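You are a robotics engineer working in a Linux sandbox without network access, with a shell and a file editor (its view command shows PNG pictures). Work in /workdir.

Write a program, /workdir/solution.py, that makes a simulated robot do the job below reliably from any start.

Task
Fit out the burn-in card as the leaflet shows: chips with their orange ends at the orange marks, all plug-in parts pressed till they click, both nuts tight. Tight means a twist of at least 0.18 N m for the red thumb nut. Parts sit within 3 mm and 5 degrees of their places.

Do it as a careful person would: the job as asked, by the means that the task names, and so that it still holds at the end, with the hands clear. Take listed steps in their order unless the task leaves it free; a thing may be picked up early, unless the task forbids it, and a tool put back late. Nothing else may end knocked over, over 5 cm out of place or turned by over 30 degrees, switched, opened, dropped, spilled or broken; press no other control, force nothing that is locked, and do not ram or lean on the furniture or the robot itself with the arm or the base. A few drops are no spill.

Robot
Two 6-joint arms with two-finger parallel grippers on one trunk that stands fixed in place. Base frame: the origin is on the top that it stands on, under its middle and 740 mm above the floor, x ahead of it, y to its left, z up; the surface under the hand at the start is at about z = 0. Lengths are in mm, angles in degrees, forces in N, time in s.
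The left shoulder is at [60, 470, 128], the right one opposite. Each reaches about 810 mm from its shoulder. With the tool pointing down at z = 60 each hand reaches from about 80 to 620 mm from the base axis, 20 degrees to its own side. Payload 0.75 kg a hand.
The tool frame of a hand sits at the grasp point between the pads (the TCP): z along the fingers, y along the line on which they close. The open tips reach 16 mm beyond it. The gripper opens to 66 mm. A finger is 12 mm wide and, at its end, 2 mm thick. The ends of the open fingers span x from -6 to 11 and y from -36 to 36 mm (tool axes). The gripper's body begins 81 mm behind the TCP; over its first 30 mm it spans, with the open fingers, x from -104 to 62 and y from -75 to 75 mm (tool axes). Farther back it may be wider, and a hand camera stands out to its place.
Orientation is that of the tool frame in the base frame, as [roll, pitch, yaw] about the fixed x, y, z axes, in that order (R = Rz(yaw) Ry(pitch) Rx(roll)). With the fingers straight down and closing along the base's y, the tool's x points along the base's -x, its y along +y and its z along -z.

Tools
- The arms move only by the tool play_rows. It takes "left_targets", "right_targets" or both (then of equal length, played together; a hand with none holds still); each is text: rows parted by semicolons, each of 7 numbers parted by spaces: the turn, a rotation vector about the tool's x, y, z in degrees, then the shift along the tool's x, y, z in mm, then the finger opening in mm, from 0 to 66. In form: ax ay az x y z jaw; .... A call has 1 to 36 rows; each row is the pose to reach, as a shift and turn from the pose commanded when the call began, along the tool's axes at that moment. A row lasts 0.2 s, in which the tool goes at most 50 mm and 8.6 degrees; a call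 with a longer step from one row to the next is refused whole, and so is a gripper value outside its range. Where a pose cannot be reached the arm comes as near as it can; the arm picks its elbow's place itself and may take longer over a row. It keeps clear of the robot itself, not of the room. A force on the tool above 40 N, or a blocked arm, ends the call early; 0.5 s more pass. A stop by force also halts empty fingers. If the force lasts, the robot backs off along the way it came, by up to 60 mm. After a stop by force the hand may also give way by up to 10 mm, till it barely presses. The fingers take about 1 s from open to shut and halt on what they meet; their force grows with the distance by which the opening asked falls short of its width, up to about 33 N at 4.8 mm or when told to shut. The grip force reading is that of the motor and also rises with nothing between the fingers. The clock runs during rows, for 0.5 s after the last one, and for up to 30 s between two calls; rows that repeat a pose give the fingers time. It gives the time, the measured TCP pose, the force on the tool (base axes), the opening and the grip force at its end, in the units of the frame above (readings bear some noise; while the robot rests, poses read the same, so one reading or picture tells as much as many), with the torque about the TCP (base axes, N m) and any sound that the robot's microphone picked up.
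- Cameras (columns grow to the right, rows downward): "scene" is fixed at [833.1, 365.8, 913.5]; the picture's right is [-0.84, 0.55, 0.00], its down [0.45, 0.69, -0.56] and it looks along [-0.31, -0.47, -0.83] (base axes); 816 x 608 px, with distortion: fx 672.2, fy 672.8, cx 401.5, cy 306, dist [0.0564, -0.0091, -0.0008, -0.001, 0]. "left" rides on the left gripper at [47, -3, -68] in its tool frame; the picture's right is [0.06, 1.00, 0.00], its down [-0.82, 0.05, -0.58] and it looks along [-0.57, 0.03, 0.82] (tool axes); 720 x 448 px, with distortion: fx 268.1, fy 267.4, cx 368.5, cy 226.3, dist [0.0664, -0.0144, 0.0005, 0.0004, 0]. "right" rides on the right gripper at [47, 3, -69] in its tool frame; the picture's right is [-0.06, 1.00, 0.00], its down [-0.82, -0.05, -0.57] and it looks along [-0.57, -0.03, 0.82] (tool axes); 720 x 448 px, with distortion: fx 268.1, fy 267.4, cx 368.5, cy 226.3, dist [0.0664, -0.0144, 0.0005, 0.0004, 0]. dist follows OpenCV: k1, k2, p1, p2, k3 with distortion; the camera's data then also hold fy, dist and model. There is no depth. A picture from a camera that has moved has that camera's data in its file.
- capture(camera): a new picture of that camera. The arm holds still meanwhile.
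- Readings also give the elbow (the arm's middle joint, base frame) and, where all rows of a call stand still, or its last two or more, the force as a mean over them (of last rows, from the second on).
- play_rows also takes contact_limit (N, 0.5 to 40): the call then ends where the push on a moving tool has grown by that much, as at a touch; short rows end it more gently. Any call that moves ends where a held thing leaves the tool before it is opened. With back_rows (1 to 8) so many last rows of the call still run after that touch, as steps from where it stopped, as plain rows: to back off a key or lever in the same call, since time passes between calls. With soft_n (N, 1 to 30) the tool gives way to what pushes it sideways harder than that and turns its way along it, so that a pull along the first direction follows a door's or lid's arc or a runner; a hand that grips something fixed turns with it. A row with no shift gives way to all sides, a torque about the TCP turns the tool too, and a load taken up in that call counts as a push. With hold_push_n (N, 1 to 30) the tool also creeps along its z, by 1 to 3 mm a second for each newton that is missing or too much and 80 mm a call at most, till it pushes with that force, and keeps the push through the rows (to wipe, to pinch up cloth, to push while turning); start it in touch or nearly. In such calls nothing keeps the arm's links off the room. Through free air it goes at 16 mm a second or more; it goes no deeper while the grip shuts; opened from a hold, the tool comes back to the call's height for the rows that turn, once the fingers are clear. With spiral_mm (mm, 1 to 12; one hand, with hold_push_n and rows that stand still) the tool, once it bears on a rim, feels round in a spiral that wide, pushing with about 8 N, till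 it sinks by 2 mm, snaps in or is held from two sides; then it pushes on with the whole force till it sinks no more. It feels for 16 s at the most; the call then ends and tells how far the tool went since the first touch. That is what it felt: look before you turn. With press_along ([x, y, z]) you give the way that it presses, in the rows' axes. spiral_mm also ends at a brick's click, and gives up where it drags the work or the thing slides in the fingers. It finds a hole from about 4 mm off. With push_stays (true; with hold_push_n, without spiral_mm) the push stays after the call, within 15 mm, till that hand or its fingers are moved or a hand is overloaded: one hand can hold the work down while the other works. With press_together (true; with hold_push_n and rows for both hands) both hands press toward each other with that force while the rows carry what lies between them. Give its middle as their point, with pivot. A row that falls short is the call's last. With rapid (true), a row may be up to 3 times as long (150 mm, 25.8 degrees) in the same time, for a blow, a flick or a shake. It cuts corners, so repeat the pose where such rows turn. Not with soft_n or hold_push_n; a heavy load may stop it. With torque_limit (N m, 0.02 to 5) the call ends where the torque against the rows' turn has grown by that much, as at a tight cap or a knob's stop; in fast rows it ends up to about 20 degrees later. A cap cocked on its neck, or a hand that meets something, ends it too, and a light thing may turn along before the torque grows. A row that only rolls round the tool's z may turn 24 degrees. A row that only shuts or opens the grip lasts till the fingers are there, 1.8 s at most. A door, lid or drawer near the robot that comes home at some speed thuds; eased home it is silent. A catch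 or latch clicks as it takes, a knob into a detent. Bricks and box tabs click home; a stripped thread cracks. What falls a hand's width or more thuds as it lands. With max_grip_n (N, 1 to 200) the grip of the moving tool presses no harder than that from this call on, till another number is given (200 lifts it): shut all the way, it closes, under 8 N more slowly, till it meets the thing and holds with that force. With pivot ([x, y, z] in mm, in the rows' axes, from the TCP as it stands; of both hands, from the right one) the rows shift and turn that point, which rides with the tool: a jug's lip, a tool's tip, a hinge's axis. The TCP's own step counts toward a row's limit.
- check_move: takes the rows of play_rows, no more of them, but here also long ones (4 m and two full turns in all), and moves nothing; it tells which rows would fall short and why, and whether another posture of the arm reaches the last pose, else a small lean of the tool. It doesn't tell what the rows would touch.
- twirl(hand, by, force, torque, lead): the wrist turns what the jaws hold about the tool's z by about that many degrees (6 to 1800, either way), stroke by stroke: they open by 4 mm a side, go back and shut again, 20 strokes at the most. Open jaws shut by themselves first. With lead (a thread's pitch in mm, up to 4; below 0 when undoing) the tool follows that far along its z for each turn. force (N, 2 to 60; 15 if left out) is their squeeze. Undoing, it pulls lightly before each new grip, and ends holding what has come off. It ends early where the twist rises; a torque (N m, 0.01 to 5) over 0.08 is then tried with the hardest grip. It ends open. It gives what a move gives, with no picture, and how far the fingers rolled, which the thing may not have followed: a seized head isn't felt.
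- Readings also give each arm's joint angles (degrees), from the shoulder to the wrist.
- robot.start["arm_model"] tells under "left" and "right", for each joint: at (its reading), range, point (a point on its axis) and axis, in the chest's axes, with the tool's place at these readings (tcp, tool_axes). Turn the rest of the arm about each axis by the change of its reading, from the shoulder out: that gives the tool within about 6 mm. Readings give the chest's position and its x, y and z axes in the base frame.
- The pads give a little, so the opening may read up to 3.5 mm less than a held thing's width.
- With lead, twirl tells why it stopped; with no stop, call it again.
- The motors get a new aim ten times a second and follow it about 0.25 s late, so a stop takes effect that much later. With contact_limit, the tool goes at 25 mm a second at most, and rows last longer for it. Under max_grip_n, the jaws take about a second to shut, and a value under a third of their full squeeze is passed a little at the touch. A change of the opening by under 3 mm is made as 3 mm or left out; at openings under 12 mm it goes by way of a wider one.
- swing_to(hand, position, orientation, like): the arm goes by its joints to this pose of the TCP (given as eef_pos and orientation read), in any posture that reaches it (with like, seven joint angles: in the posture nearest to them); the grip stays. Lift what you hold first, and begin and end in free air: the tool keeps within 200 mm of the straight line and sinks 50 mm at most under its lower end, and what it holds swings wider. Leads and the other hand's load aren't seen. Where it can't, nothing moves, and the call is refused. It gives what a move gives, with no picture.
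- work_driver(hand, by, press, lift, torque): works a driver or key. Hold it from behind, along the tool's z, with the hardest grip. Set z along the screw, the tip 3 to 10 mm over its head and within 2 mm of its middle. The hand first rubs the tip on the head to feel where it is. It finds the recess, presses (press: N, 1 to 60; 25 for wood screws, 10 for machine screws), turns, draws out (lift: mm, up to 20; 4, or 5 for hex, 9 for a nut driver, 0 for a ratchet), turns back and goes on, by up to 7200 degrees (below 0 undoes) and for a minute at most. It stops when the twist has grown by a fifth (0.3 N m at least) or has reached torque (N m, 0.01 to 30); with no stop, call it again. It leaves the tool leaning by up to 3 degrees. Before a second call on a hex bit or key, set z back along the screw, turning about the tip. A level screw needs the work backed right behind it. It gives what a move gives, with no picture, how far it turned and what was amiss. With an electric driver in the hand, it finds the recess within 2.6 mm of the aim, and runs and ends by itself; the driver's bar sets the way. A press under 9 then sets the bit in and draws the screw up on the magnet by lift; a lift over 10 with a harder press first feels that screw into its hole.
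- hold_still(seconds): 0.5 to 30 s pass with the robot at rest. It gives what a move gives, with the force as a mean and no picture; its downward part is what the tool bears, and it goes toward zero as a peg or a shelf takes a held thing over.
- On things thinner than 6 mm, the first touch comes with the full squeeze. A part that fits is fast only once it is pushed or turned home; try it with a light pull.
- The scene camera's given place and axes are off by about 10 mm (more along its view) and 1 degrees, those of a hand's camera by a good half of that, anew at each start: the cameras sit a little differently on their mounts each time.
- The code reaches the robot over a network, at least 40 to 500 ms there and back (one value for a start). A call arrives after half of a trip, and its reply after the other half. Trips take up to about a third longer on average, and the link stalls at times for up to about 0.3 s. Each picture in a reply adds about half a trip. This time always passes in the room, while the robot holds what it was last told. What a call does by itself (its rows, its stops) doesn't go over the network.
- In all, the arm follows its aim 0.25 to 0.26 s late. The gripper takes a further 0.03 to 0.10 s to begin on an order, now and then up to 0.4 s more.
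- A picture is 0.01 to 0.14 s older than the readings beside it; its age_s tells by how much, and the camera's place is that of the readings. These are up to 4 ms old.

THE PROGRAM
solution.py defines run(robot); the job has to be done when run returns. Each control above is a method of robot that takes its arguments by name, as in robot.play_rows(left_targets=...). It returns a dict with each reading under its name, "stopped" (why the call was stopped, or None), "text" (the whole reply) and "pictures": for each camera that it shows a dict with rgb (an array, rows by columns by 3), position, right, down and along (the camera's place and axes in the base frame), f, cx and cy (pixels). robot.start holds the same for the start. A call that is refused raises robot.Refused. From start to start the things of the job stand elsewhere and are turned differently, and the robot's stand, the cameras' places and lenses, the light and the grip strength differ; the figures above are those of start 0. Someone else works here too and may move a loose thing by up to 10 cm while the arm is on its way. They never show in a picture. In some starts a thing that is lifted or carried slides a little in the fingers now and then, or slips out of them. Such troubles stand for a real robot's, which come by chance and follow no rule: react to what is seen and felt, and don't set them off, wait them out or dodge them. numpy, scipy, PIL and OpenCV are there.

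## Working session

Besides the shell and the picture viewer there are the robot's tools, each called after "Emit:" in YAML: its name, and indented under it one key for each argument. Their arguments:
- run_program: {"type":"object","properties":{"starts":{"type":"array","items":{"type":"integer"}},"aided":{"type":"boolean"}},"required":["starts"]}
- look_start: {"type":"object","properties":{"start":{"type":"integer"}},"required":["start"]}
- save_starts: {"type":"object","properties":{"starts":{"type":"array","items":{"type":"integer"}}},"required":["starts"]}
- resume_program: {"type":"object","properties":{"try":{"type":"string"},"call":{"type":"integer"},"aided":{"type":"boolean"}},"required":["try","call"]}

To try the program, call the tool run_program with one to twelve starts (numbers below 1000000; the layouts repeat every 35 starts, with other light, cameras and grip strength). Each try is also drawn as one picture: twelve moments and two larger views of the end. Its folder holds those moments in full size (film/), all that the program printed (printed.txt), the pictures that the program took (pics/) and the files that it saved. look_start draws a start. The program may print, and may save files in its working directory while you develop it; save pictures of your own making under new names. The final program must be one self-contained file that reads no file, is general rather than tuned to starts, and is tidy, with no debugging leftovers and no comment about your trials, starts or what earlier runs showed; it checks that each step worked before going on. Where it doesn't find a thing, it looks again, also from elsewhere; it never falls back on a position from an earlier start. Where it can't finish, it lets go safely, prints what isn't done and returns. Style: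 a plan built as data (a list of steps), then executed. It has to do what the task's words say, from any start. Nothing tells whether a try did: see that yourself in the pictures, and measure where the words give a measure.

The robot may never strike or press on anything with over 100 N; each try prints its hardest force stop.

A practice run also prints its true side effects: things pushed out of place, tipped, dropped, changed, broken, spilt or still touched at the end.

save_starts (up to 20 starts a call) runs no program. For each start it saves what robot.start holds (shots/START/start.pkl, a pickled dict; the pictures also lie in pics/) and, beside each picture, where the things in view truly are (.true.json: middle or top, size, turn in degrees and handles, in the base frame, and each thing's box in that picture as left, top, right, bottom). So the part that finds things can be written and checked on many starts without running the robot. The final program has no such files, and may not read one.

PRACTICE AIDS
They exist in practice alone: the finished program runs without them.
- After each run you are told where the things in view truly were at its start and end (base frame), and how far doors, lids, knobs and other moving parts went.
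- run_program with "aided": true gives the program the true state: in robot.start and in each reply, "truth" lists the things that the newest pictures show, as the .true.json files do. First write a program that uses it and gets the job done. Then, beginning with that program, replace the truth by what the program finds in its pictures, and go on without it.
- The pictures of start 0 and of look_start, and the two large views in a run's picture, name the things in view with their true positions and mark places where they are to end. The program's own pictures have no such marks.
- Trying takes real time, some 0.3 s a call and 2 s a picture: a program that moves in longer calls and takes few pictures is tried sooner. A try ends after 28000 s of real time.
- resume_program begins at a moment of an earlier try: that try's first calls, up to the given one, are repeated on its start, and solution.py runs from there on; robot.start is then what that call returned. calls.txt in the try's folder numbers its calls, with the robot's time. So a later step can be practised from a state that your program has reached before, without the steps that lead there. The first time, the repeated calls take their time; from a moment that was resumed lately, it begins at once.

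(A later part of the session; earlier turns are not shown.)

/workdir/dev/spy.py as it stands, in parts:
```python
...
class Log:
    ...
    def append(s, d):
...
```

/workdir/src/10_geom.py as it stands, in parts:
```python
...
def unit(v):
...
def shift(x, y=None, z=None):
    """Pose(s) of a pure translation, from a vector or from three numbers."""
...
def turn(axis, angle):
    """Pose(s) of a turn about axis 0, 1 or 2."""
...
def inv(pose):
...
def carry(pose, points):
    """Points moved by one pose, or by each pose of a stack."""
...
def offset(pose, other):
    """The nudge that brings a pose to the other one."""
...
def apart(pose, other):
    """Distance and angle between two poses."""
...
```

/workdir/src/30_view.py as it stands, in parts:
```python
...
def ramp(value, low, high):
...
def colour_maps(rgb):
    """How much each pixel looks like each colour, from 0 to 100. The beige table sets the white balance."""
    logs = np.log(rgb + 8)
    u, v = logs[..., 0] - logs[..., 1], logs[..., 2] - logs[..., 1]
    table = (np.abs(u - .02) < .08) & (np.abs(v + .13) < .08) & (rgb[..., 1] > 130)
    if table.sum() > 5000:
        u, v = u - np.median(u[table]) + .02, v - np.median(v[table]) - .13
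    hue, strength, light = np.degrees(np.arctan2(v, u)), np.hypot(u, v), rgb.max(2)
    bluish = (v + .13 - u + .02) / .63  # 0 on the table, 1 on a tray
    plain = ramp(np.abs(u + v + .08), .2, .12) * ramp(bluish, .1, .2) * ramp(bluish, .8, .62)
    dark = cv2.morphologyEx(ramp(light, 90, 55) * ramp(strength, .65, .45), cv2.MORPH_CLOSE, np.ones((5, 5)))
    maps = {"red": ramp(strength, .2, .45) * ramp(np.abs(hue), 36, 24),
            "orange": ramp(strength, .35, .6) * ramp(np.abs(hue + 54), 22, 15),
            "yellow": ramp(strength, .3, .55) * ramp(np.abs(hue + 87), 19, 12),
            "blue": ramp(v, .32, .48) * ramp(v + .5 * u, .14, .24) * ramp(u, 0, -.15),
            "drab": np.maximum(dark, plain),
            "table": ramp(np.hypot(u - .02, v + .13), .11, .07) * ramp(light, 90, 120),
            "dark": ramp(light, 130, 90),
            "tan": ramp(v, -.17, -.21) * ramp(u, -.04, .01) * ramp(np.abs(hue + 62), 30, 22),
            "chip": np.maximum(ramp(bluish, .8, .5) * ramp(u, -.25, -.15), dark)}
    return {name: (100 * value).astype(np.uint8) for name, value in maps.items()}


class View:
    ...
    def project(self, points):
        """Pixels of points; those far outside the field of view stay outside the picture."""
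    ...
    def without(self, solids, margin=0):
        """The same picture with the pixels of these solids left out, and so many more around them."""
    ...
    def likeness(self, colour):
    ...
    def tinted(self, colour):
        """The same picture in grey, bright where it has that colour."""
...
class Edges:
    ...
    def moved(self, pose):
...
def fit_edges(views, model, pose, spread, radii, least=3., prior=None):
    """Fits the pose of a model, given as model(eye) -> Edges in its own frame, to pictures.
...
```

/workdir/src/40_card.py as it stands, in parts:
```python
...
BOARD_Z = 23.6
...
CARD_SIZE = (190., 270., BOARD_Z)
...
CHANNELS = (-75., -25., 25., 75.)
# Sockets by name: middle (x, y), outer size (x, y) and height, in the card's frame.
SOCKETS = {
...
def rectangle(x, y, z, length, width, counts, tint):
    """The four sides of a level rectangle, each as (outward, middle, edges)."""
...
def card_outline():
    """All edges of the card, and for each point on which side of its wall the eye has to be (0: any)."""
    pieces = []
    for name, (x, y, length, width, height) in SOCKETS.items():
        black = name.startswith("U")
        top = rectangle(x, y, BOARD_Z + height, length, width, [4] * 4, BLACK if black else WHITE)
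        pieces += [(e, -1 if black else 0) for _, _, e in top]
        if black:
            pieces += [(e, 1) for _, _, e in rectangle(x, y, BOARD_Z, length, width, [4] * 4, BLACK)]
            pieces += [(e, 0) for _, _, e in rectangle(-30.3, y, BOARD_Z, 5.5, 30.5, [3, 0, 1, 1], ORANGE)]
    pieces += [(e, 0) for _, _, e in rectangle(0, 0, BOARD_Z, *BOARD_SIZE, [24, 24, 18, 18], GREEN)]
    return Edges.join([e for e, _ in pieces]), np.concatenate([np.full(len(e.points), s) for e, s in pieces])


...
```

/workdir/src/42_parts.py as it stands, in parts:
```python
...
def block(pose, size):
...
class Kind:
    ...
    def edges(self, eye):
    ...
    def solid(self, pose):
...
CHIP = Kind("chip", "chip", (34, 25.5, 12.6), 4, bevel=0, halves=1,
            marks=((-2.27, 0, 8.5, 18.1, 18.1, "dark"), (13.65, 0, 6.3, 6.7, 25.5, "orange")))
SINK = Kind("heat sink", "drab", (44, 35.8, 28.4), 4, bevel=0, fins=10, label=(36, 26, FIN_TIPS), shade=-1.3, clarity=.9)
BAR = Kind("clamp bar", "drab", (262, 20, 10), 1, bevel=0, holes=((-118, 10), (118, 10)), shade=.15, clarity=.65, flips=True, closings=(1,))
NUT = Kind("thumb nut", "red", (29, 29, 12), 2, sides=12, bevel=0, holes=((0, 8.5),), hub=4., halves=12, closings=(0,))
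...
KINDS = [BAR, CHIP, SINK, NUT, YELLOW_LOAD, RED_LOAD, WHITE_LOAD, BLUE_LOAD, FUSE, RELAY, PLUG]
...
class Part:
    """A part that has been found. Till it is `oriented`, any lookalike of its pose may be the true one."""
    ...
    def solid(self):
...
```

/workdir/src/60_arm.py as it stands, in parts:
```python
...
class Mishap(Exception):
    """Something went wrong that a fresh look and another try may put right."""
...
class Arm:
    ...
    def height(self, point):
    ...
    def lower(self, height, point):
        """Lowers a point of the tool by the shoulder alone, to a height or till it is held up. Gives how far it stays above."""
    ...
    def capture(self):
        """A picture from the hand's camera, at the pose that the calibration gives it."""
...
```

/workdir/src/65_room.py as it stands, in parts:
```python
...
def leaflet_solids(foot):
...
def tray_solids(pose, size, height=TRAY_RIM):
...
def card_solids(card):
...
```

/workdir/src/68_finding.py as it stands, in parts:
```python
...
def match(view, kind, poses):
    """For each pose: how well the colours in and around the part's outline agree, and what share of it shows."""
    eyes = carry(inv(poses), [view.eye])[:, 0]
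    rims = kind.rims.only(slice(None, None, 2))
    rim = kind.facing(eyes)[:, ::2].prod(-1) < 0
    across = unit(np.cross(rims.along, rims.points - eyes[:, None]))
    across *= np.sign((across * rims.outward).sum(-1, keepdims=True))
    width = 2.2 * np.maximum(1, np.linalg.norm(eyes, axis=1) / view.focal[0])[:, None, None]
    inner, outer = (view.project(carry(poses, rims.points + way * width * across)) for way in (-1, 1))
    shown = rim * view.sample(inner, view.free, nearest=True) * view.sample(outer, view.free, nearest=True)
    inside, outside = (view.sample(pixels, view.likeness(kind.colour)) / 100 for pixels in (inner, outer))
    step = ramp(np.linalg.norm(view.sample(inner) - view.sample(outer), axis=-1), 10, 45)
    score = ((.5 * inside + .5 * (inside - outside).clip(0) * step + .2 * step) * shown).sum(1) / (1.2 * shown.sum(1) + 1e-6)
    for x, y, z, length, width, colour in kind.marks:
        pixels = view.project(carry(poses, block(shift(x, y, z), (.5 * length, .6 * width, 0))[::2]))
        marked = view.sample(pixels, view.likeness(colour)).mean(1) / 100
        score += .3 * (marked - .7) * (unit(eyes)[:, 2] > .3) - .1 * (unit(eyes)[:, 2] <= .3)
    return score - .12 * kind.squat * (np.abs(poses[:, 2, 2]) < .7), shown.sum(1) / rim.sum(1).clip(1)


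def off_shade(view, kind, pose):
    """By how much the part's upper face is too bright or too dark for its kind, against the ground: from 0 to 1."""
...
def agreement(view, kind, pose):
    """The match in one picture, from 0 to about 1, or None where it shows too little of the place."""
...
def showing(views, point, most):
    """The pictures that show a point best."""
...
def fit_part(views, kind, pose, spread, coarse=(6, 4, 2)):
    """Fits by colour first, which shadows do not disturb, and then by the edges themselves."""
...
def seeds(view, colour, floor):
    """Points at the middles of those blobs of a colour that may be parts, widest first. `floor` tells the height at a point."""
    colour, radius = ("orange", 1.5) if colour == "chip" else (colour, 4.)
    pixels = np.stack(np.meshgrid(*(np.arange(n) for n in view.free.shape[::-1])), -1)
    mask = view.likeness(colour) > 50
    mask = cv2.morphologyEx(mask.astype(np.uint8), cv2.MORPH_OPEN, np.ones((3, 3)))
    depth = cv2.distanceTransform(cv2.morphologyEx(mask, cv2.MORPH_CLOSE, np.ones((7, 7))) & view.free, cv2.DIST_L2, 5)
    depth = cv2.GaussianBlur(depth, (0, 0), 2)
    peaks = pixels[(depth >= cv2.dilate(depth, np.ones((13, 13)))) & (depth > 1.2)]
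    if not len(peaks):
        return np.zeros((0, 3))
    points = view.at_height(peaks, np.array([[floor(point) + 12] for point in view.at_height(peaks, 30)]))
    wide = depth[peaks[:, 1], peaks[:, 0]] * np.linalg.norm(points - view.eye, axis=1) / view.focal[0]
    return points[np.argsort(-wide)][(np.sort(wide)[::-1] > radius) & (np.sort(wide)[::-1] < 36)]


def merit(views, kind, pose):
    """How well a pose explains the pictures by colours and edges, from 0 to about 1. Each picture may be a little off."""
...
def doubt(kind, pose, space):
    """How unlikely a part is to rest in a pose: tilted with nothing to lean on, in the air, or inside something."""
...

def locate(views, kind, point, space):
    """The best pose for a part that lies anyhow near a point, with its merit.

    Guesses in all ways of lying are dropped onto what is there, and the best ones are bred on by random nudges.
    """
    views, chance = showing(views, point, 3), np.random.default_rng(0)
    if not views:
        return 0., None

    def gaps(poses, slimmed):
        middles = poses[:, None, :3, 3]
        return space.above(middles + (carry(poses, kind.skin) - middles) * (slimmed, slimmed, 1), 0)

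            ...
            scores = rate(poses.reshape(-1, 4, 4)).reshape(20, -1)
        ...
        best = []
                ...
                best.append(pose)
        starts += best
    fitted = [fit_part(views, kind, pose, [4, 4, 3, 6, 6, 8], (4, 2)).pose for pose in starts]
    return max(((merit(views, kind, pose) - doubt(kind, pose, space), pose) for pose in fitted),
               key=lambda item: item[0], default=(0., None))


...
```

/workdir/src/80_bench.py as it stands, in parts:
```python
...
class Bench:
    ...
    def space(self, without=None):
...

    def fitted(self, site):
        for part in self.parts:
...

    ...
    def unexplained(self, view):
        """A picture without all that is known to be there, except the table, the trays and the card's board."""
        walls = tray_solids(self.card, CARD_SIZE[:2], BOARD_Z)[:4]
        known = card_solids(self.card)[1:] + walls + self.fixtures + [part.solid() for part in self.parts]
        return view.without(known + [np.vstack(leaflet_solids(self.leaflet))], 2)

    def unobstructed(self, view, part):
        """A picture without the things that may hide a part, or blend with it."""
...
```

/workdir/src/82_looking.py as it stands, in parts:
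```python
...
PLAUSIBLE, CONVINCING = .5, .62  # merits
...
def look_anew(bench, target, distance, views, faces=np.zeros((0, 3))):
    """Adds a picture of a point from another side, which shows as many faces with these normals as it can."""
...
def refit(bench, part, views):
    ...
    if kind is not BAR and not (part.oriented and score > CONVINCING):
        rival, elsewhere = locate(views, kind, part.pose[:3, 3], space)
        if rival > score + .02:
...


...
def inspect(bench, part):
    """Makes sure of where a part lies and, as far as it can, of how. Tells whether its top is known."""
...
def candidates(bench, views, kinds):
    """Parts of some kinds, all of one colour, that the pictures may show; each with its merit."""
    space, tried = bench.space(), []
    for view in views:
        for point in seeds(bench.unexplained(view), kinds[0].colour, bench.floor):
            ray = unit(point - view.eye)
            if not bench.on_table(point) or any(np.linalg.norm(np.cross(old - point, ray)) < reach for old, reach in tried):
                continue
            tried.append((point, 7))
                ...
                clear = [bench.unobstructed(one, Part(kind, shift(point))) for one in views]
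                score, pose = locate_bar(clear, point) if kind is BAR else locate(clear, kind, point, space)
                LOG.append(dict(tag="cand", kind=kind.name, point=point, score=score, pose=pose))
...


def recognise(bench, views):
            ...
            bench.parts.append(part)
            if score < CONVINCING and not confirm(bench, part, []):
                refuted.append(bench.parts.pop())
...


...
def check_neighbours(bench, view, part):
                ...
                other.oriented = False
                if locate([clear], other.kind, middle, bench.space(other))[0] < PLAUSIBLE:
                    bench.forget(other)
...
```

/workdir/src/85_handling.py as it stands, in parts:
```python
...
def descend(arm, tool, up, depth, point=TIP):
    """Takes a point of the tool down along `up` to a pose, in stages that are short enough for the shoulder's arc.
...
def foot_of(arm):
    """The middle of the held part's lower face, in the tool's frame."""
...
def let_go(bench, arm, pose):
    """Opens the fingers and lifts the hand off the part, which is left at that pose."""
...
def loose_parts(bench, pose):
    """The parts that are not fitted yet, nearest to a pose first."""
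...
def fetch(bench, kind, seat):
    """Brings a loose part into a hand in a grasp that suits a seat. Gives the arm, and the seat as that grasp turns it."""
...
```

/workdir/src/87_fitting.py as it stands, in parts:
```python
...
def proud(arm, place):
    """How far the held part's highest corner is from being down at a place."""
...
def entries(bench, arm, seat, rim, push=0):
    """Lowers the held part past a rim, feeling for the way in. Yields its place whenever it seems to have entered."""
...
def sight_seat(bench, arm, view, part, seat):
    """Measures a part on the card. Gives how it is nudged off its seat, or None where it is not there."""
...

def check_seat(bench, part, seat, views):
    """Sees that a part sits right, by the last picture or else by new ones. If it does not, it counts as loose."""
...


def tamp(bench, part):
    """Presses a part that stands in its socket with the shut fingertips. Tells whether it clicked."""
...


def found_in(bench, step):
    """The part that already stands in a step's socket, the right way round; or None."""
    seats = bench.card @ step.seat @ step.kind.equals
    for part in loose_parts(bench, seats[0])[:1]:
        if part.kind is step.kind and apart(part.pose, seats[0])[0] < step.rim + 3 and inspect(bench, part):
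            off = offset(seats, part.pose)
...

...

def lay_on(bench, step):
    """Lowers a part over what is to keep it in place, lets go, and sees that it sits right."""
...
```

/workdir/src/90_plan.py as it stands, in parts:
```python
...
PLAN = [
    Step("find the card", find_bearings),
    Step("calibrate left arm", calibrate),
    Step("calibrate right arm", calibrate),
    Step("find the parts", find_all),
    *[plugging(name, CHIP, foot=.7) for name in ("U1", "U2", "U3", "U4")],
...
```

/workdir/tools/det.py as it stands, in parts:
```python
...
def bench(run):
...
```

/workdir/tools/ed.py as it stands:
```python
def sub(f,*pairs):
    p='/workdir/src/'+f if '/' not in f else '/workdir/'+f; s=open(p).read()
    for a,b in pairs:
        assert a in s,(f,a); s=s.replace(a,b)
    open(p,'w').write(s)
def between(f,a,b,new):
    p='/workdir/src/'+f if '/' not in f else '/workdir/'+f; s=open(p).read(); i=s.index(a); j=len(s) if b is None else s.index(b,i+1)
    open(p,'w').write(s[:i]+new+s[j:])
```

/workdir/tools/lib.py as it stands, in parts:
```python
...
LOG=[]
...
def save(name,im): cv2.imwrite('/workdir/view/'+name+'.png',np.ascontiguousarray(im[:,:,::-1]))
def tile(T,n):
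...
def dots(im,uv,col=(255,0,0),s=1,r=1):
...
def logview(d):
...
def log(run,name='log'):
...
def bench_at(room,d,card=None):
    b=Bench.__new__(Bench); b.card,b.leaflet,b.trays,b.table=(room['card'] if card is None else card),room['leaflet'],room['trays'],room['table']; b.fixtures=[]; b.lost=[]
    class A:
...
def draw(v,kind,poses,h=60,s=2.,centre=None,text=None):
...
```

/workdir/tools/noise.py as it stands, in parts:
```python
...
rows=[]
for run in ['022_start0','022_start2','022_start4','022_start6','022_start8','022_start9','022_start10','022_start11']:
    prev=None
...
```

View /workdir/view/a.png

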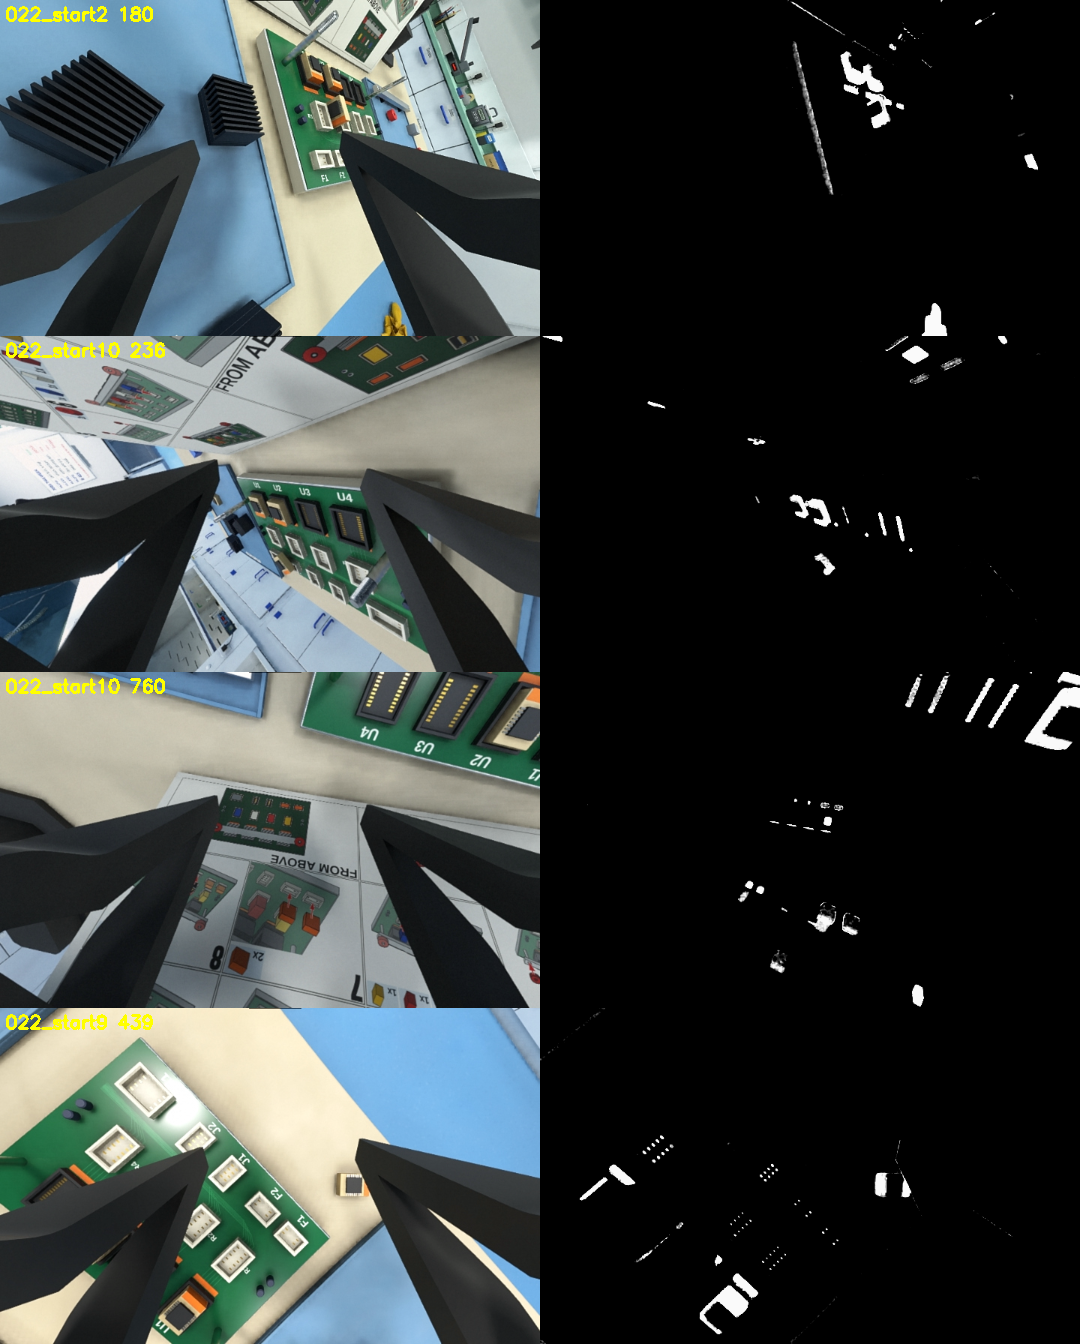

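```bash
cd /workdir/tools; grep -n "def card_solids" -A12 ../src/65_room.py; python - <<'E'
from ed import *
between('30_view.py','''    maps = {"red"''','''    return {name:''','''    tan = ramp(v, -.17, -.21) * ramp(u, -.04, .01) * ramp(np.abs(hue + 62), 30, 22)
    shaded = ramp(light, 135, 105) * ramp(bluish, .8, .5) * ramp(u, -.25, -.15)
    maps = {"red": ramp(strength, .2, .45) * ramp(np.abs(hue), 36, 24),
            "orange": ramp(strength, .35, .6) * ramp(np.abs(hue + 54), 22, 15),
            "yellow": ramp(strength, .3, .55) * ramp(np.abs(hue + 87), 19, 12),
            "blue": ramp(v, .32, .48) * ramp(v + .5 * u, .14, .24) * ramp(u, 0, -.15),
            "drab": np.maximum(dark, plain),
            "table": ramp(np.hypot(u - .02, v + .13), .11, .07) * ramp(light, 90, 120),
            "dark": ramp(light, 130, 90),
            "tan": tan,
            "chip": cv2.morphologyEx(np.maximum.reduce([tan, shaded, dark]), cv2.MORPH_CLOSE, np.ones((5, 5)))}
''')
sub('68_finding.py',('("orange", 1.5) if colour == "chip"','("tan", 2.3) if colour == "chip"'))
sub('80_bench.py',('''        """A picture without all that is known to be there, except the table, the trays and the card's board."""
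        walls = tray_solids(self.card, CARD_SIZE[:2], BOARD_Z)[:4]
        known = card_solids(self.card)[1:] + walls + self.fixtures + [part.solid() for part in self.parts]
        return view.without(known + [np.vstack(leaflet_solids(self.leaflet))], 2)
''','''        """A picture without the known things that might pass for a part. Whatever has colour may lie on a socket."""
        walls = tray_solids(self.card, CARD_SIZE[:2], BOARD_Z)[:4]
        marks = [block(self.card @ shift(MARK[0], y, BOARD_Z), (*MARK[1:], 0)) for y in CHANNELS]
        known = walls + marks + self.fixtures + [part.solid() for part in self.parts] + [np.vstack(leaflet_solids(self.leaflet))]
        view = view.without(known, 2)
        view.free &= view.without(card_solids(self.card)[1:], 2).free | (view.likeness("drab") < 30)
        return view
'''))
sub('40_card.py',('''# Sockets by name''','''MARK = (-30.3, 5.5, 30.5)  # the orange mark of each channel: x, length, width
# Sockets by name'''),('rectangle(-30.3, y, BOARD_Z, 5.5, 30.5,','rectangle(MARK[0], y, BOARD_Z, *MARK[1:],'))
E
cat > dropt.py <<'E'
from lib import *
# dropt.py KIND RUN:a:b ... : candidates from the search views between two calls
kind=[k for k in KINDS if k.name.startswith(sys.argv[1])][0]; T=[]
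for a in sys.argv[2:]:
    run,lo,hi=a.split(':'); A=log(run); room=[d for d in A if d.get('tag')=='room'][0]
    V=[d for d in A if d.get('tag')=='view' and int(lo)<=d['n']<=int(hi) and 'search' in (d['who2'],d['who3'])]
    groups=[]
    for d in V:
        if d['who2']=='search': groups.append([])
        if groups: groups[-1].append(d)
    for g in groups[:3]:
        b=bench_at(room,g[0]); views=[logview(d) for d in g]; del LOG[:]; t=time.time()
        C=sorted(candidates(b,views,[kind]),key=lambda c:-c[0])
        print(run,[d['n'] for d in g],'seeds',len(LOG),'%.0fs'%(time.time()-t),[(round(float(s),2),carry(inv(b.card),p.pose[:3,3]).round().tolist()) for s,p in C[:3]])
        for s,p in C[:1]:
            v=(showing(views,p.pose[:3,3],1) or views)[0]; T.append(draw(v,kind,[p.pose],45,3,text='%s %d %.2f'%(run[4:],g[0]['n'],s)))
if T: save('a',tile(T,4))
E
grep -n "FORCED" ../runs/022_start9/trace.txt ../runs/022_start10/trace.txt | cut -c13-150; python dropt.py chip 022_start2:165:237 022_start10:93:140 022_start10:220:300 022_start10:738:860 022_start9:122:170 022_start9:246:316 022_start9:418:500 022_start9:535:620
```

```text
136:def card_solids(card):
137-    blocks = [(0, 0, *CARD_SIZE)] + [(x, y, 8, 8, STUD_TOP) for x, y in STUDS.values()]
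138-    blocks += [(x, y, length, width, BOARD_Z + height) for x, y, length, width, height in SOCKETS.values()]
139-    blocks += [(17, y, 28, 12, BOARD_Z + 10) for y in (-120, 120)]  # capacitors
140-    return [block(card @ shift(x, y, top / 2), (length, width, top)) for x, y, length, width, top in blocks]
start9/trace.txt:50:121 272s FORCED DROP chip [ 522.  -173.1  116.3] [ 48.9 -67.  116.3]
start9/trace.txt:76:245 526s FORCED DROP chip [419.9 -77.6  59.9] [-54.3  27.2  59.9]
start9/trace.txt:91:417 916s FORCED DROP chip [ 552.1 -200.7   83.1] [ 79.4 -94.3  83.1]
start9/trace.txt:110:534 1164s FORCED DROP chip [374.9 -73.2  79.2] [-99.4  31.   79.2]
start10/trace.txt:33:92 255s FORCED DROP chip [ 358.9 -106.    80. ] [-30.1 -85.9  80. ]
start10/trace.txt:58:219 533s FORCED DROP chip [332.6 -43.3  55.4] [-57.  -23.5  55.4]
start10/trace.txt:130:737 1605s FORCED DROP chip [354.3 -43.6  66.2] [-35.3 -23.6  66.2]
022_start2 [172] seeds 1 0s [(0.4, [4.0, -52.0, 33.0])]
022_start2 [176] seeds 1 0s []
022_start2 [178, 180, 182] seeds 4 2s [(0.49, [4.0, -52.0, 36.0])]
022_start10 [98] seeds 1 0s [(0.59, [57.0, -68.0, 40.0])]
022_start10 [102] seeds 1 0s [(0.72, [57.0, -67.0, 38.0])]
022_start10 [104, 106, 109] seeds 3 1s [(0.31, [-157.0, -174.0, 2.0])]
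022_start10 [225] seeds 2 1s [(0.43, [-48.0, -25.0, 39.0]), (0.38, [-56.0, -23.0, 47.0])]
022_start10 [229] seeds 2 1s [(0.7, [57.0, -67.0, 38.0]), (0.58, [-54.0, -25.0, 37.0])]
022_start10 [231, 233, 236] seeds 5 2s [(0.51, [-59.0, -20.0, 37.0]), (0.3, [-158.0, -182.0, 3.0])]
022_start10 [743] seeds 6 2s [(0.48, [-55.0, -25.0, 36.0]), (0.47, [-54.0, -28.0, 34.0]), (0.46, [-54.0, -28.0, 34.0])]
022_start10 [747] seeds 4 2s [(0.67, [55.0, -65.0, 41.0]), (0.37, [-53.0, -21.0, 35.0])]
022_start10 [749] seeds 4 2s []
022_start9 [126] seeds 1 0s [(0.43, [36.0, -23.0, 32.0])]
022_start9 [130] seeds 1 0s [(0.5, [34.0, -24.0, 34.0])]
022_start9 [132] seeds 1 0s []
022_start9 [251] seeds 3 1s [(0.38, [-56.0, 25.0, 44.0]), (0.36, [-56.0, 25.0, 49.0])]
022_start9 [255] seeds 4 2s [(0.57, [34.0, -23.0, 33.0]), (0.49, [-55.0, 18.0, 42.0]), (0.48, [-55.0, 21.0, 33.0])]
022_start9 [257] seeds 2 1s [(0.62, [-59.0, 21.0, 45.0]), (0.35, [32.0, -24.0, 40.0])]
022_start9 [423, 425, 427] seeds 4 1s [(0.83, [156.0, -114.0, 6.0]), (0.47, [-49.0, 22.0, 34.0])]
022_start9 [431] seeds 1 0s [(0.53, [-55.0, 18.0, 42.0])]
022_start9 [433] seeds 1 0s [(0.62, [-60.0, 21.0, 46.0])]
022_start9 [540, 542, 544] seeds 8 4s [(0.79, [-149.0, -33.0, 6.0]), (0.65, [-55.0, 25.0, 32.0]), (0.5, [-55.0, 27.0, 32.0])]
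022_start9 [548] seeds 3 1s [(0.5, [-55.0, 18.0, 42.0]), (0.49, [-55.0, 18.0, 42.0]), (0.44, [-55.0, 15.0, 44.0])]
022_start9 [550, 552, 555] seeds 5 3s [(0.86, [-149.0, -33.0, 6.0]), (0.61, [-56.0, 25.0, 33.0]), (0.5, [-55.0, 21.0, 33.0])]
```

View /workdir/view/a.png

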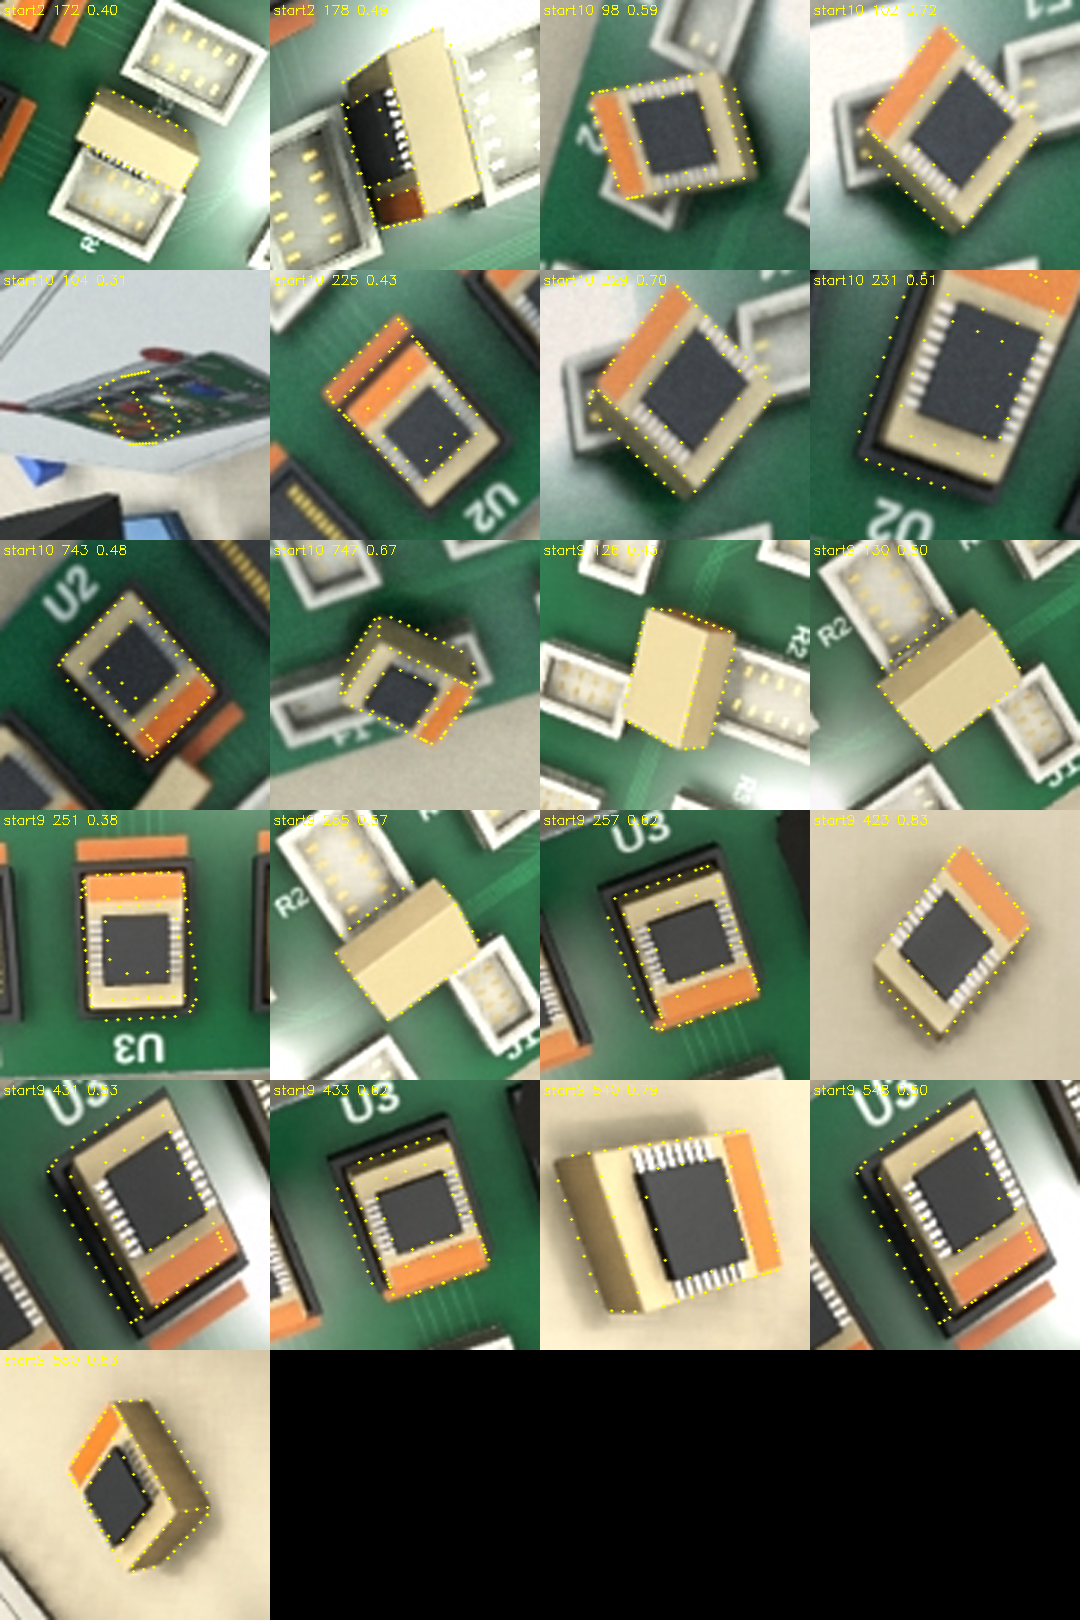

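```bash
cd /workdir/tools; cat > chipt.py <<'E'
from lib import *
# merit of logged good chip poses (pick views), and candidates in the first survey
for run in sys.argv[1:]:
    A=log(run); V={d['n']:d for d in A if d.get('tag')=='view'}; room=[d for d in A if d.get('tag')=='room'][0]; out=[]
    for d in A:
        if d.get('tag')=='refit' and d['kind']=='chip' and d['score']>.55 and d['n'] in V and len(out)<7:
            v=logview(V[d['n']]); f=fit_part([v],CHIP,d['pose'],[4,4,2,3,3,6],(8,5,3,2)); out.append('%.2f/%.2f/%.1f'%(d['score'],merit([v],CHIP,f.pose),apart(f.pose,d['pose'])[0]))
    print(run,*out)
E
python chipt.py 022_start0 022_start4 022_start8 022_start10; python - <<'E'
from ed import *
sub('30_view.py',('ramp(light, 135, 105) * ramp(bluish, .8, .5) *','ramp(light, 135, 105) * ramp(bluish, .35, .22) *'),('np.maximum.reduce([tan, shaded, dark])','np.maximum(tan, shaded)'))
sub('68_finding.py',
('''        score += .3 * (marked - .7) * (unit(eyes)[:, 2] > .3) - .1 * (unit(eyes)[:, 2] <= .3)
    return score - .12 * kind.squat * (np.abs(poses[:, 2, 2]) < .7), shown''','''        score += .3 * (marked - .7) * (unit(eyes)[:, 2] > .3) - .04 * (unit(eyes)[:, 2] <= .3)
    return score - .12 * (kind.squat and not kind.marks) * (np.abs(poses[:, 2, 2]) < .7), shown'''),
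('''def locate(views, kind, point, space):
    """The best pose for a part that lies anyhow near a point, with its merit.

    Guesses in all ways of lying are dropped onto what is there, and the best ones are bred on by random nudges.
''','''def locate(views, kind, point, space, seats):
    """The best pose for a part that lies anyhow near a point, with its merit.

    Guesses in all ways of lying are dropped onto what is there, and the best ones are bred on by random nudges.
    The part may also have fallen into one of its seats.
'''),
('''    return max(((merit(views, kind, pose) - doubt(kind, pose, space), pose) for pose in fitted),
               key=lambda item: item[0], default=(0., None))
''','''    rated = [(merit(views, kind, pose) - doubt(kind, pose, space), pose) for pose in fitted]
    for seat in seats[np.linalg.norm(seats[:, :3, 3] - point, axis=1) < kind.size.max()]:
        pose = fit_edges(views, kind.edges, seat, [1, 1, 2, 1, 1, 1], (4, 3, 2, 2), least=4.).pose
        rated.append((merit(views, kind, pose) + .03, pose))
    return max(rated, key=lambda item: item[0], default=(0., None))
'''))
sub('82_looking.py',('locate(views, kind, part.pose[:3, 3], space)','locate(views, kind, part.pose[:3, 3], space, bench.seats(kind))'),
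('locate(clear, kind, point, space)','locate(clear, kind, point, space, bench.seats(kind))'),
('middle, bench.space(other))[0]','middle, bench.space(other), bench.seats(other.kind))[0]'))
sub('80_bench.py',('''    def fitted(self, site):''','''    def seats(self, kind):
        """The poses in which a part would stand if it fell into one of its free places, either way round."""
        seats = [shift(0, 0, step.rim / 2 * (step.action is plug_in)) @ self.card @ step.seat @ turn(2, yaw)
                 for step in PLAN if step.kind is kind and step.name not in self.done for yaw in (0, 180)]
        return np.reshape(seats, (-1, 4, 4))

    def fitted(self, site):'''))
sub('tools/lib.py',('b.fixtures=[]; b.lost=[]','b.fixtures=[]; b.lost=[]; b.done={s for n,p,s in d["parts"]}'))
E
python chipt.py 022_start0 022_start4 022_start8 022_start10; python dropt.py chip 022_start2:165:237 022_start10:93:102 022_start10:220:300 022_start10:738:747 022_start9:122:130 022_start9:246:316 022_start9:418:500 022_start9:535:620
```

```text
022_start0 0.94/0.87/0.5 0.92/0.65/2.4 0.85/0.83/2.3 0.90/0.77/0.5
022_start4 0.91/0.98/0.1 0.94/1.00/1.3 0.83/0.90/0.7 0.81/0.72/3.2
022_start8 1.02/0.92/0.6 0.86/0.99/0.8 0.91/0.99/0.3 0.90/0.90/0.5
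022_start10 0.92/1.00/1.5 0.91/0.81/0.3 0.92/0.91/0.2 0.94/0.86/1.1 0.89/0.93/0.8 0.91/0.93/0.9 0.91/0.92/1.5
022_start0 0.94/0.84/0.5 0.92/0.92/0.8 0.85/0.81/2.3 0.90/0.77/0.5
022_start4 0.91/0.95/0.1 0.94/0.97/1.3 0.83/0.73/0.9 0.81/0.70/3.4
022_start8 1.02/0.92/0.6 0.86/0.99/0.8 0.91/0.98/0.3 0.90/0.83/0.5
022_start10 0.92/1.00/1.5 0.91/0.81/0.3 0.92/0.88/0.2 0.94/0.80/1.0 0.89/0.93/0.9 0.91/0.96/0.9 0.91/0.94/1.5
022_start2 [172] seeds 1 0s [(0.56, [4.0, -52.0, 32.0])]
022_start2 [176] seeds 1 0s [(0.42, [4.0, -51.0, 36.0])]
022_start2 [178, 180, 182] seeds 4 2s [(0.56, [4.0, -52.0, 36.0]), (0.54, [3.0, -52.0, 36.0])]
022_start10 [98] seeds 1 0s [(0.65, [57.0, -68.0, 38.0])]
022_start10 [102] seeds 1 0s [(0.74, [57.0, -67.0, 38.0])]
022_start10 [225] seeds 1 1s [(0.73, [-55.0, -25.0, 37.0])]
022_start10 [229] seeds 2 1s [(0.76, [-55.0, -25.0, 35.0]), (0.73, [57.0, -67.0, 39.0])]
022_start10 [231, 233, 236] seeds 4 2s [(0.75, [-57.0, -24.0, 35.0]), (0.32, [-157.0, -175.0, 6.0])]
022_start10 [743] seeds 3 1s [(0.76, [-54.0, -24.0, 36.0]), (0.51, [-23.0, -48.0, 39.0]), (0.3, [58.0, -64.0, 36.0])]
022_start10 [747] seeds 3 1s [(0.64, [56.0, -65.0, 40.0]), (0.62, [-55.0, -25.0, 34.0]), (0.41, [-24.0, -47.0, 37.0])]
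022_start9 [126] seeds 1 1s [(0.55, [36.0, -23.0, 31.0])]
022_start9 [130] seeds 1 1s [(0.59, [34.0, -24.0, 36.0])]
022_start9 [251] seeds 2 1s [(0.64, [-55.0, 25.0, 32.0])]
022_start9 [255] seeds 2 1s [(0.69, [-55.0, 26.0, 31.0]), (0.65, [34.0, -23.0, 33.0])]
022_start9 [257] seeds 2 1s [(0.61, [-56.0, 25.0, 33.0])]
022_start9 [423, 425, 427] seeds 4 1s [(0.82, [156.0, -114.0, 6.0]), (0.44, [-51.0, 17.0, 39.0])]
022_start9 [431] seeds 1 0s [(0.64, [-55.0, 25.0, 31.0])]
022_start9 [433] seeds 1 0s [(0.58, [-56.0, 25.0, 33.0])]
022_start9 [540, 542, 544] seeds 6 3s [(0.75, [-55.0, 25.0, 32.0]), (0.63, [-149.0, -34.0, 6.0])]
022_start9 [548] seeds 1 0s [(0.67, [-55.0, 25.0, 31.0])]
022_start9 [550, 552, 555] seeds 4 2s [(0.68, [-149.0, -33.0, 6.0]), (0.68, [-55.0, 25.0, 32.0])]
```

```bash
cd /workdir/tools; awk '$1>=524 && $1<=650' ../runs/022_start11/trace.txt | grep "refit\|found\|MISHAP\|move" | cut -c1-130 | head; python - <<'E'
from lib import *
A=log('022_start11'); room=[d for d in A if d.get('tag')=='room'][0]; V={d['n']:d for d in A if d.get('tag')=='view'}
R=[d for d in A if d.get('tag')=='refit' and d['kind']=='clamp bar' and 526<d['n']<625][-1]
ns=sorted(n for n in V if n<=R['n'])[-2:]; T=[]
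seat=room['card']@[s for s in PLAN if s.kind is BAR][0].seat
for n in ns:
    v=logview(V[n]); im=v.rgb.copy(); dots(im,v.project(BAR.edges(carry(inv(R['pose']),v.eye)).moved(R['pose']).points),(255,0,255))
    b=bench_at(room,V[n]); b.parts=[p for p in b.parts if p.kind is not BAR]; u=b.unobstructed(v,Part(BAR,seat)); f=fit_edges([u],BAR.edges,seat,[2,2,2,1,1,1],(4,3,2),least=4.)
    print(n,offset(seat,R['pose']),offset(seat,f.pose),f.hits,f.seen,agreement(u,BAR,f.pose),off_shade(u,BAR,f.pose))
    T+=[cv2.resize(im,(540,336)),cv2.resize(u.tinted('drab').smooth*2*u.free[...,None]+40*u.free[...,None],(540,336)).astype(np.uint8)]
save('a',tile(T,2))
E
```

```text
526 964s MISHAP forced drop
555 1033s   refit clamp  n2 m0.00 tilt6 [ 490.  -352.4   41.8] moved 11
555 1033s   note what=found kind=clamp bar at=[ 481.5 -359.9   41.5] score=47.2 kept=False
575 1078s   note what=found kind=clamp bar at=[357.2 184.3  14.9] score=88.7 kept=True
580 1090s   refit clamp  n2 m0.00 tilt5 [358.7 173.8  20.2] moved 12
580 1090s MISHAP the clamp bar is not where it was
607 1153s   refit clamp  n2 m0.00 tilt1 [ 324.5 -824.8   23.1] moved 14
607 1153s   note what=found kind=clamp bar at=[ 318.7 -837.    25.2] score=60.5 kept=False
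620 1185s   note what=found kind=clamp bar at=[200.1 312.7  28.8] score=65.2 kept=True
624 1192s   refit clamp  n2 m0.00 tilt5 [200.8 280.2  29.6] moved 33
622 [-227.5   394.74  -37.42   -0.77    5.      3.29] [0. 0. 0. 0. 0. 0.] 0 0 None 1.0
624 [-227.5   394.74  -37.42   -0.77    5.      3.29] [0. 0. 0. 0. 0. 0.] 0 0 None 1.0
```

View /workdir/view/a.png

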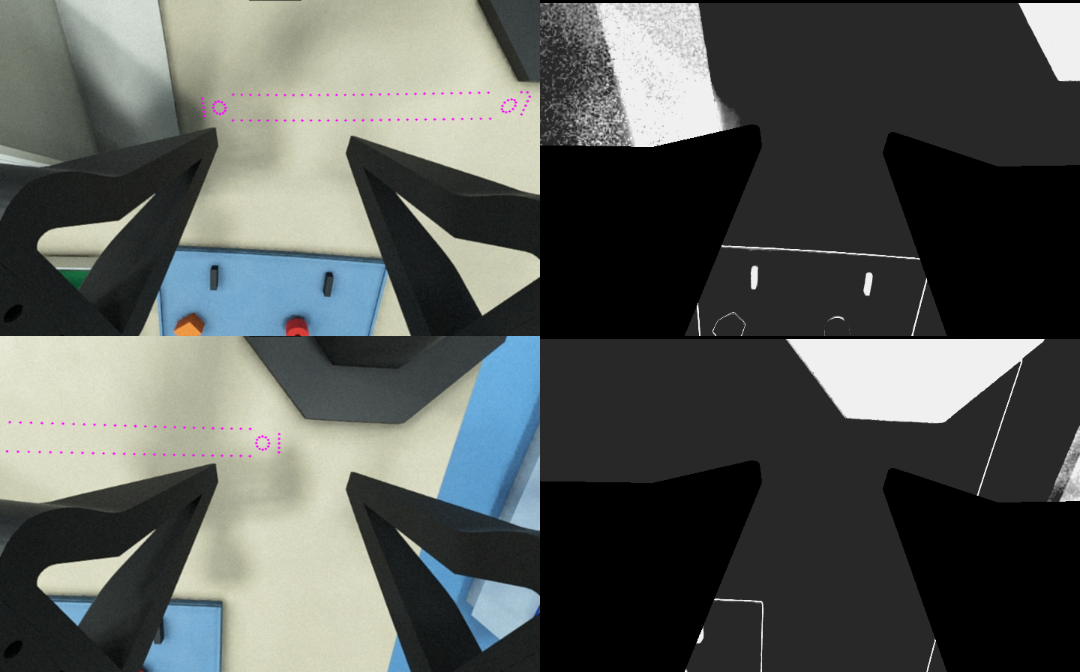

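```bash
cd /workdir/tools; python - <<'E'
from ed import *
sub('82_looking.py',
('''    space, tried = bench.space(), []
    for view in views:
''','''    space, tried = bench.space(), []
    for seat in bench.seats(BAR)[:BAR in kinds]:  # there it would blend with the heat sinks
        if (score := merit(showing(views, seat[:3, 3], 3), BAR, seat)) > .8 * PLAUSIBLE:
            yield score, Part(BAR, seat)
    for view in views:
'''),
('''            if score < CONVINCING and not confirm''','''            if (score < CONVINCING or part.kind is BAR) and not confirm'''))
E
python - <<'E'
from lib import *
A=log('022_start11'); room=[d for d in A if d.get('tag')=='room'][0]; V=[d for d in A if d.get('tag')=='view' and 526<d['n']<700]
seat=room['card']@[s for s in PLAN if s.kind is BAR][0].seat; T=[]
for d in V:
    v=logview(d)
    if showing([v],seat[:3,3],1) and len(T)<6:
        b=bench_at(room,d); b.parts=[p for p in b.parts if p.kind is not BAR]; u=b.unobstructed(v,Part(BAR,seat)); f=fit_edges([v],BAR.edges,seat,[2,2,2,1,1,1],(4,3,2),least=4.)
        print(d['n'],d['who2'],offset(seat,f.pose),f.hits,f.seen,agreement(v,BAR,f.pose),off_shade(v,BAR,f.pose),merit([v],BAR,seat),merit([u],BAR,seat))
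        im=v.rgb.copy(); dots(im,v.project(BAR.edges(carry(inv(seat),v.eye)).moved(seat).points),(255,0,255)); T.append(cv2.resize(im,(540,336)))
save('a',tile(T[:2],2))
E
```

```text
530 search [ 0.08  0.58 -2.4  -0.15 -1.34 -0.09] 72 74 0.6637096620612243 0.0 0.9901709914592364 0.9901709914592364
533 look_anew [ 1.43  1.13 -5.83  0.39 -2.8  -0.18] 73 86 0.5908288017733783 0.08713800025842094 0.8055333999335405 0.8055333999335405
535 look_anew [-1.41  0.07 -1.3   0.59  1.6  -0.57] 92 128 0.7614716745193644 0.0 0.8556330809850143 0.8556330809850143
541 look_anew [-1.24  0.15  1.04  0.16 -1.09  0.02] 57 61 0.6763789515571828 0.0 0.9770275018479748 0.963480834996959
548 look_anew [ 0.    0.1  -1.6   1.4  -0.29  0.26] 28 76 0.6025727787808609 0.0 0.6096642614471148 0.5305053982833597
553 confirm [-1.24 -0.37 -0.63  0.15  0.39 -0.14] 35 43 -0.1966014155428789 1.0 0.0 0.0
```

View /workdir/view/a.png

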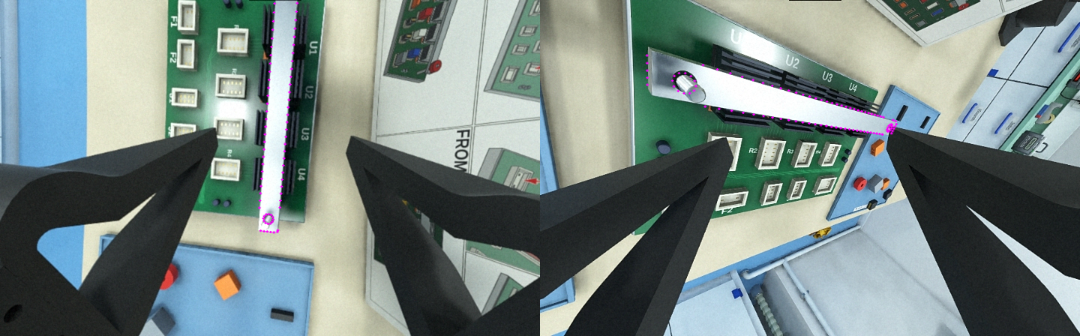

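```bash
cd /workdir/tools; python - <<'E'
from ed import *
between('87_fitting.py','def check_seat','def tamp','''def sits_right(bench, part, seat, views):
    """Whether a part sits right, by the last picture or else by new ones. If it does not, it counts as loose."""
    for fresh in (not views, True, True):
        if fresh:
            look_anew(bench, part.pose[:3, 3], 150, views)
        part.pose = bench.card @ seat
        off = sight_seat(bench, bench.active, views[-1], part, seat)
        if off is not None and np.linalg.norm(off[:3]) < 2.5 and np.linalg.norm(off[3:5 + (part.kind is not NUT)]) < 4:
            return True
    bench.done.discard(part.site)
    part.site, part.oriented = None, False
    return False


''')
sub('87_fitting.py',('''"""The part that already stands in a step's socket, the right way round; or None."""''','''"""The part that already stands in a step's place, the right way round; or None."""'''),
('''    for part in loose_parts(bench, seats[0])[:1]:
        if part.kind is step.kind and apart(part.pose, seats[0])[0] < step.rim + 3 and inspect(bench, part):''',
'''    for part in loose_parts(bench, seats[0])[:1]:
        if part.kind is step.kind and apart(part.pose, seats[0])[0] < 10 and inspect(bench, part):'''))
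between('87_fitting.py','def lay_on',None,'''def lower_on(bench, step):
    """Lowers a part over what is to keep it in place, lets go, and sees that it sits right."""
    arm, seat = fetch(bench, step.kind, step.seat)
    for place in entries(bench, arm, seat, step.rim):
        foot, tool = foot_of(arm), place @ inv(arm.hold)
        if (left := arm.height(foot) - carry(tool, foot)[2]) > 10:
            descend(arm, tool, Z, left, foot)
        arm.lower(carry(tool, foot)[2] - 3, foot)
        LOG.append(dict(tag="note", what="laid", left=proud(arm, place), error=offset(place, arm.tool @ arm.hold)))
        if offset(place, arm.tool @ arm.hold)[2] < 2.5:
            part = let_go(bench, arm, bench.card @ seat)
            if sits_right(bench, part, seat, [arm.capture()]):
                return part
            break
    raise Mishap(f"the {step.kind.name} does not go down at {step.name}")


def lay_on(bench, step):
    part = found_in(bench, step)
    if part is None or not sits_right(bench, part, step.seat, []):
        part = lower_on(bench, step)
    part.site, part.seat = step.name, step.seat


def check_sinks(bench, _):
    """Nothing holds the heat sinks down yet, and later they cannot be put right."""
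    for part in [part for part in bench.parts if part.kind is SINK and part.site]:
        if not sits_right(bench, part, part.seat, []):
            raise Mishap("a heat sink has shifted")
''')
E
cat plan1.py | head -30
```

```text
import sys
rn,kn=sys.argv[1:3]
exec(open('plan0.py').read().replace('sys.argv[1:]',"[rn]").split("    for s in PLAN")[0])
kind=[k for k in KINDS if k.name.startswith(kn)][0]
for s in PLAN[4:]:
    if s.kind is kind: break
    for p in [p for p in b.parts if p.kind is s.kind and not p.site][:1]: p.pose=b.card@s.seat; p.site=s.name
p=[p for p in b.parts if p.kind is kind][0]; print(p.pose[:3,3], 'leaflet',b.leaflet[:3,3], heading(b.leaflet[:3,0]))
P=b.places(p); G=Grasps.of(kind); sp=b.space(p); print(len(P),len(G.poses))
C=np.array([hold_costs(a,sp,P,G,.25).min(1) for a in b.arms.values()])
h=sp.heights(0,True); im=cv2.applyColorMap(np.clip(np.sqrt(h.astype(float))*6,0,255).astype(np.uint8),cv2.COLORMAP_VIRIDIS)[:,:,::-1].copy()
for k in range(len(P)):
    c=(P[k,:2,3]-Space.ORIGIN).astype(int); same=np.all(P[:,:2,3]==P[k,:2,3],1); l,r=C[:,same].min(1)
    cv2.circle(im,tuple(c),5,(255*int(np.isfinite(l)),255*int(np.isfinite(r)),0),-1)
    if kind is not BAR: cv2.putText(im,'%.1f %.1f'%(l,r),tuple(c+(-25,18)),0,.4,(255,255,255))
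save(sys.argv[3],im[300:1500,300:1000])
```

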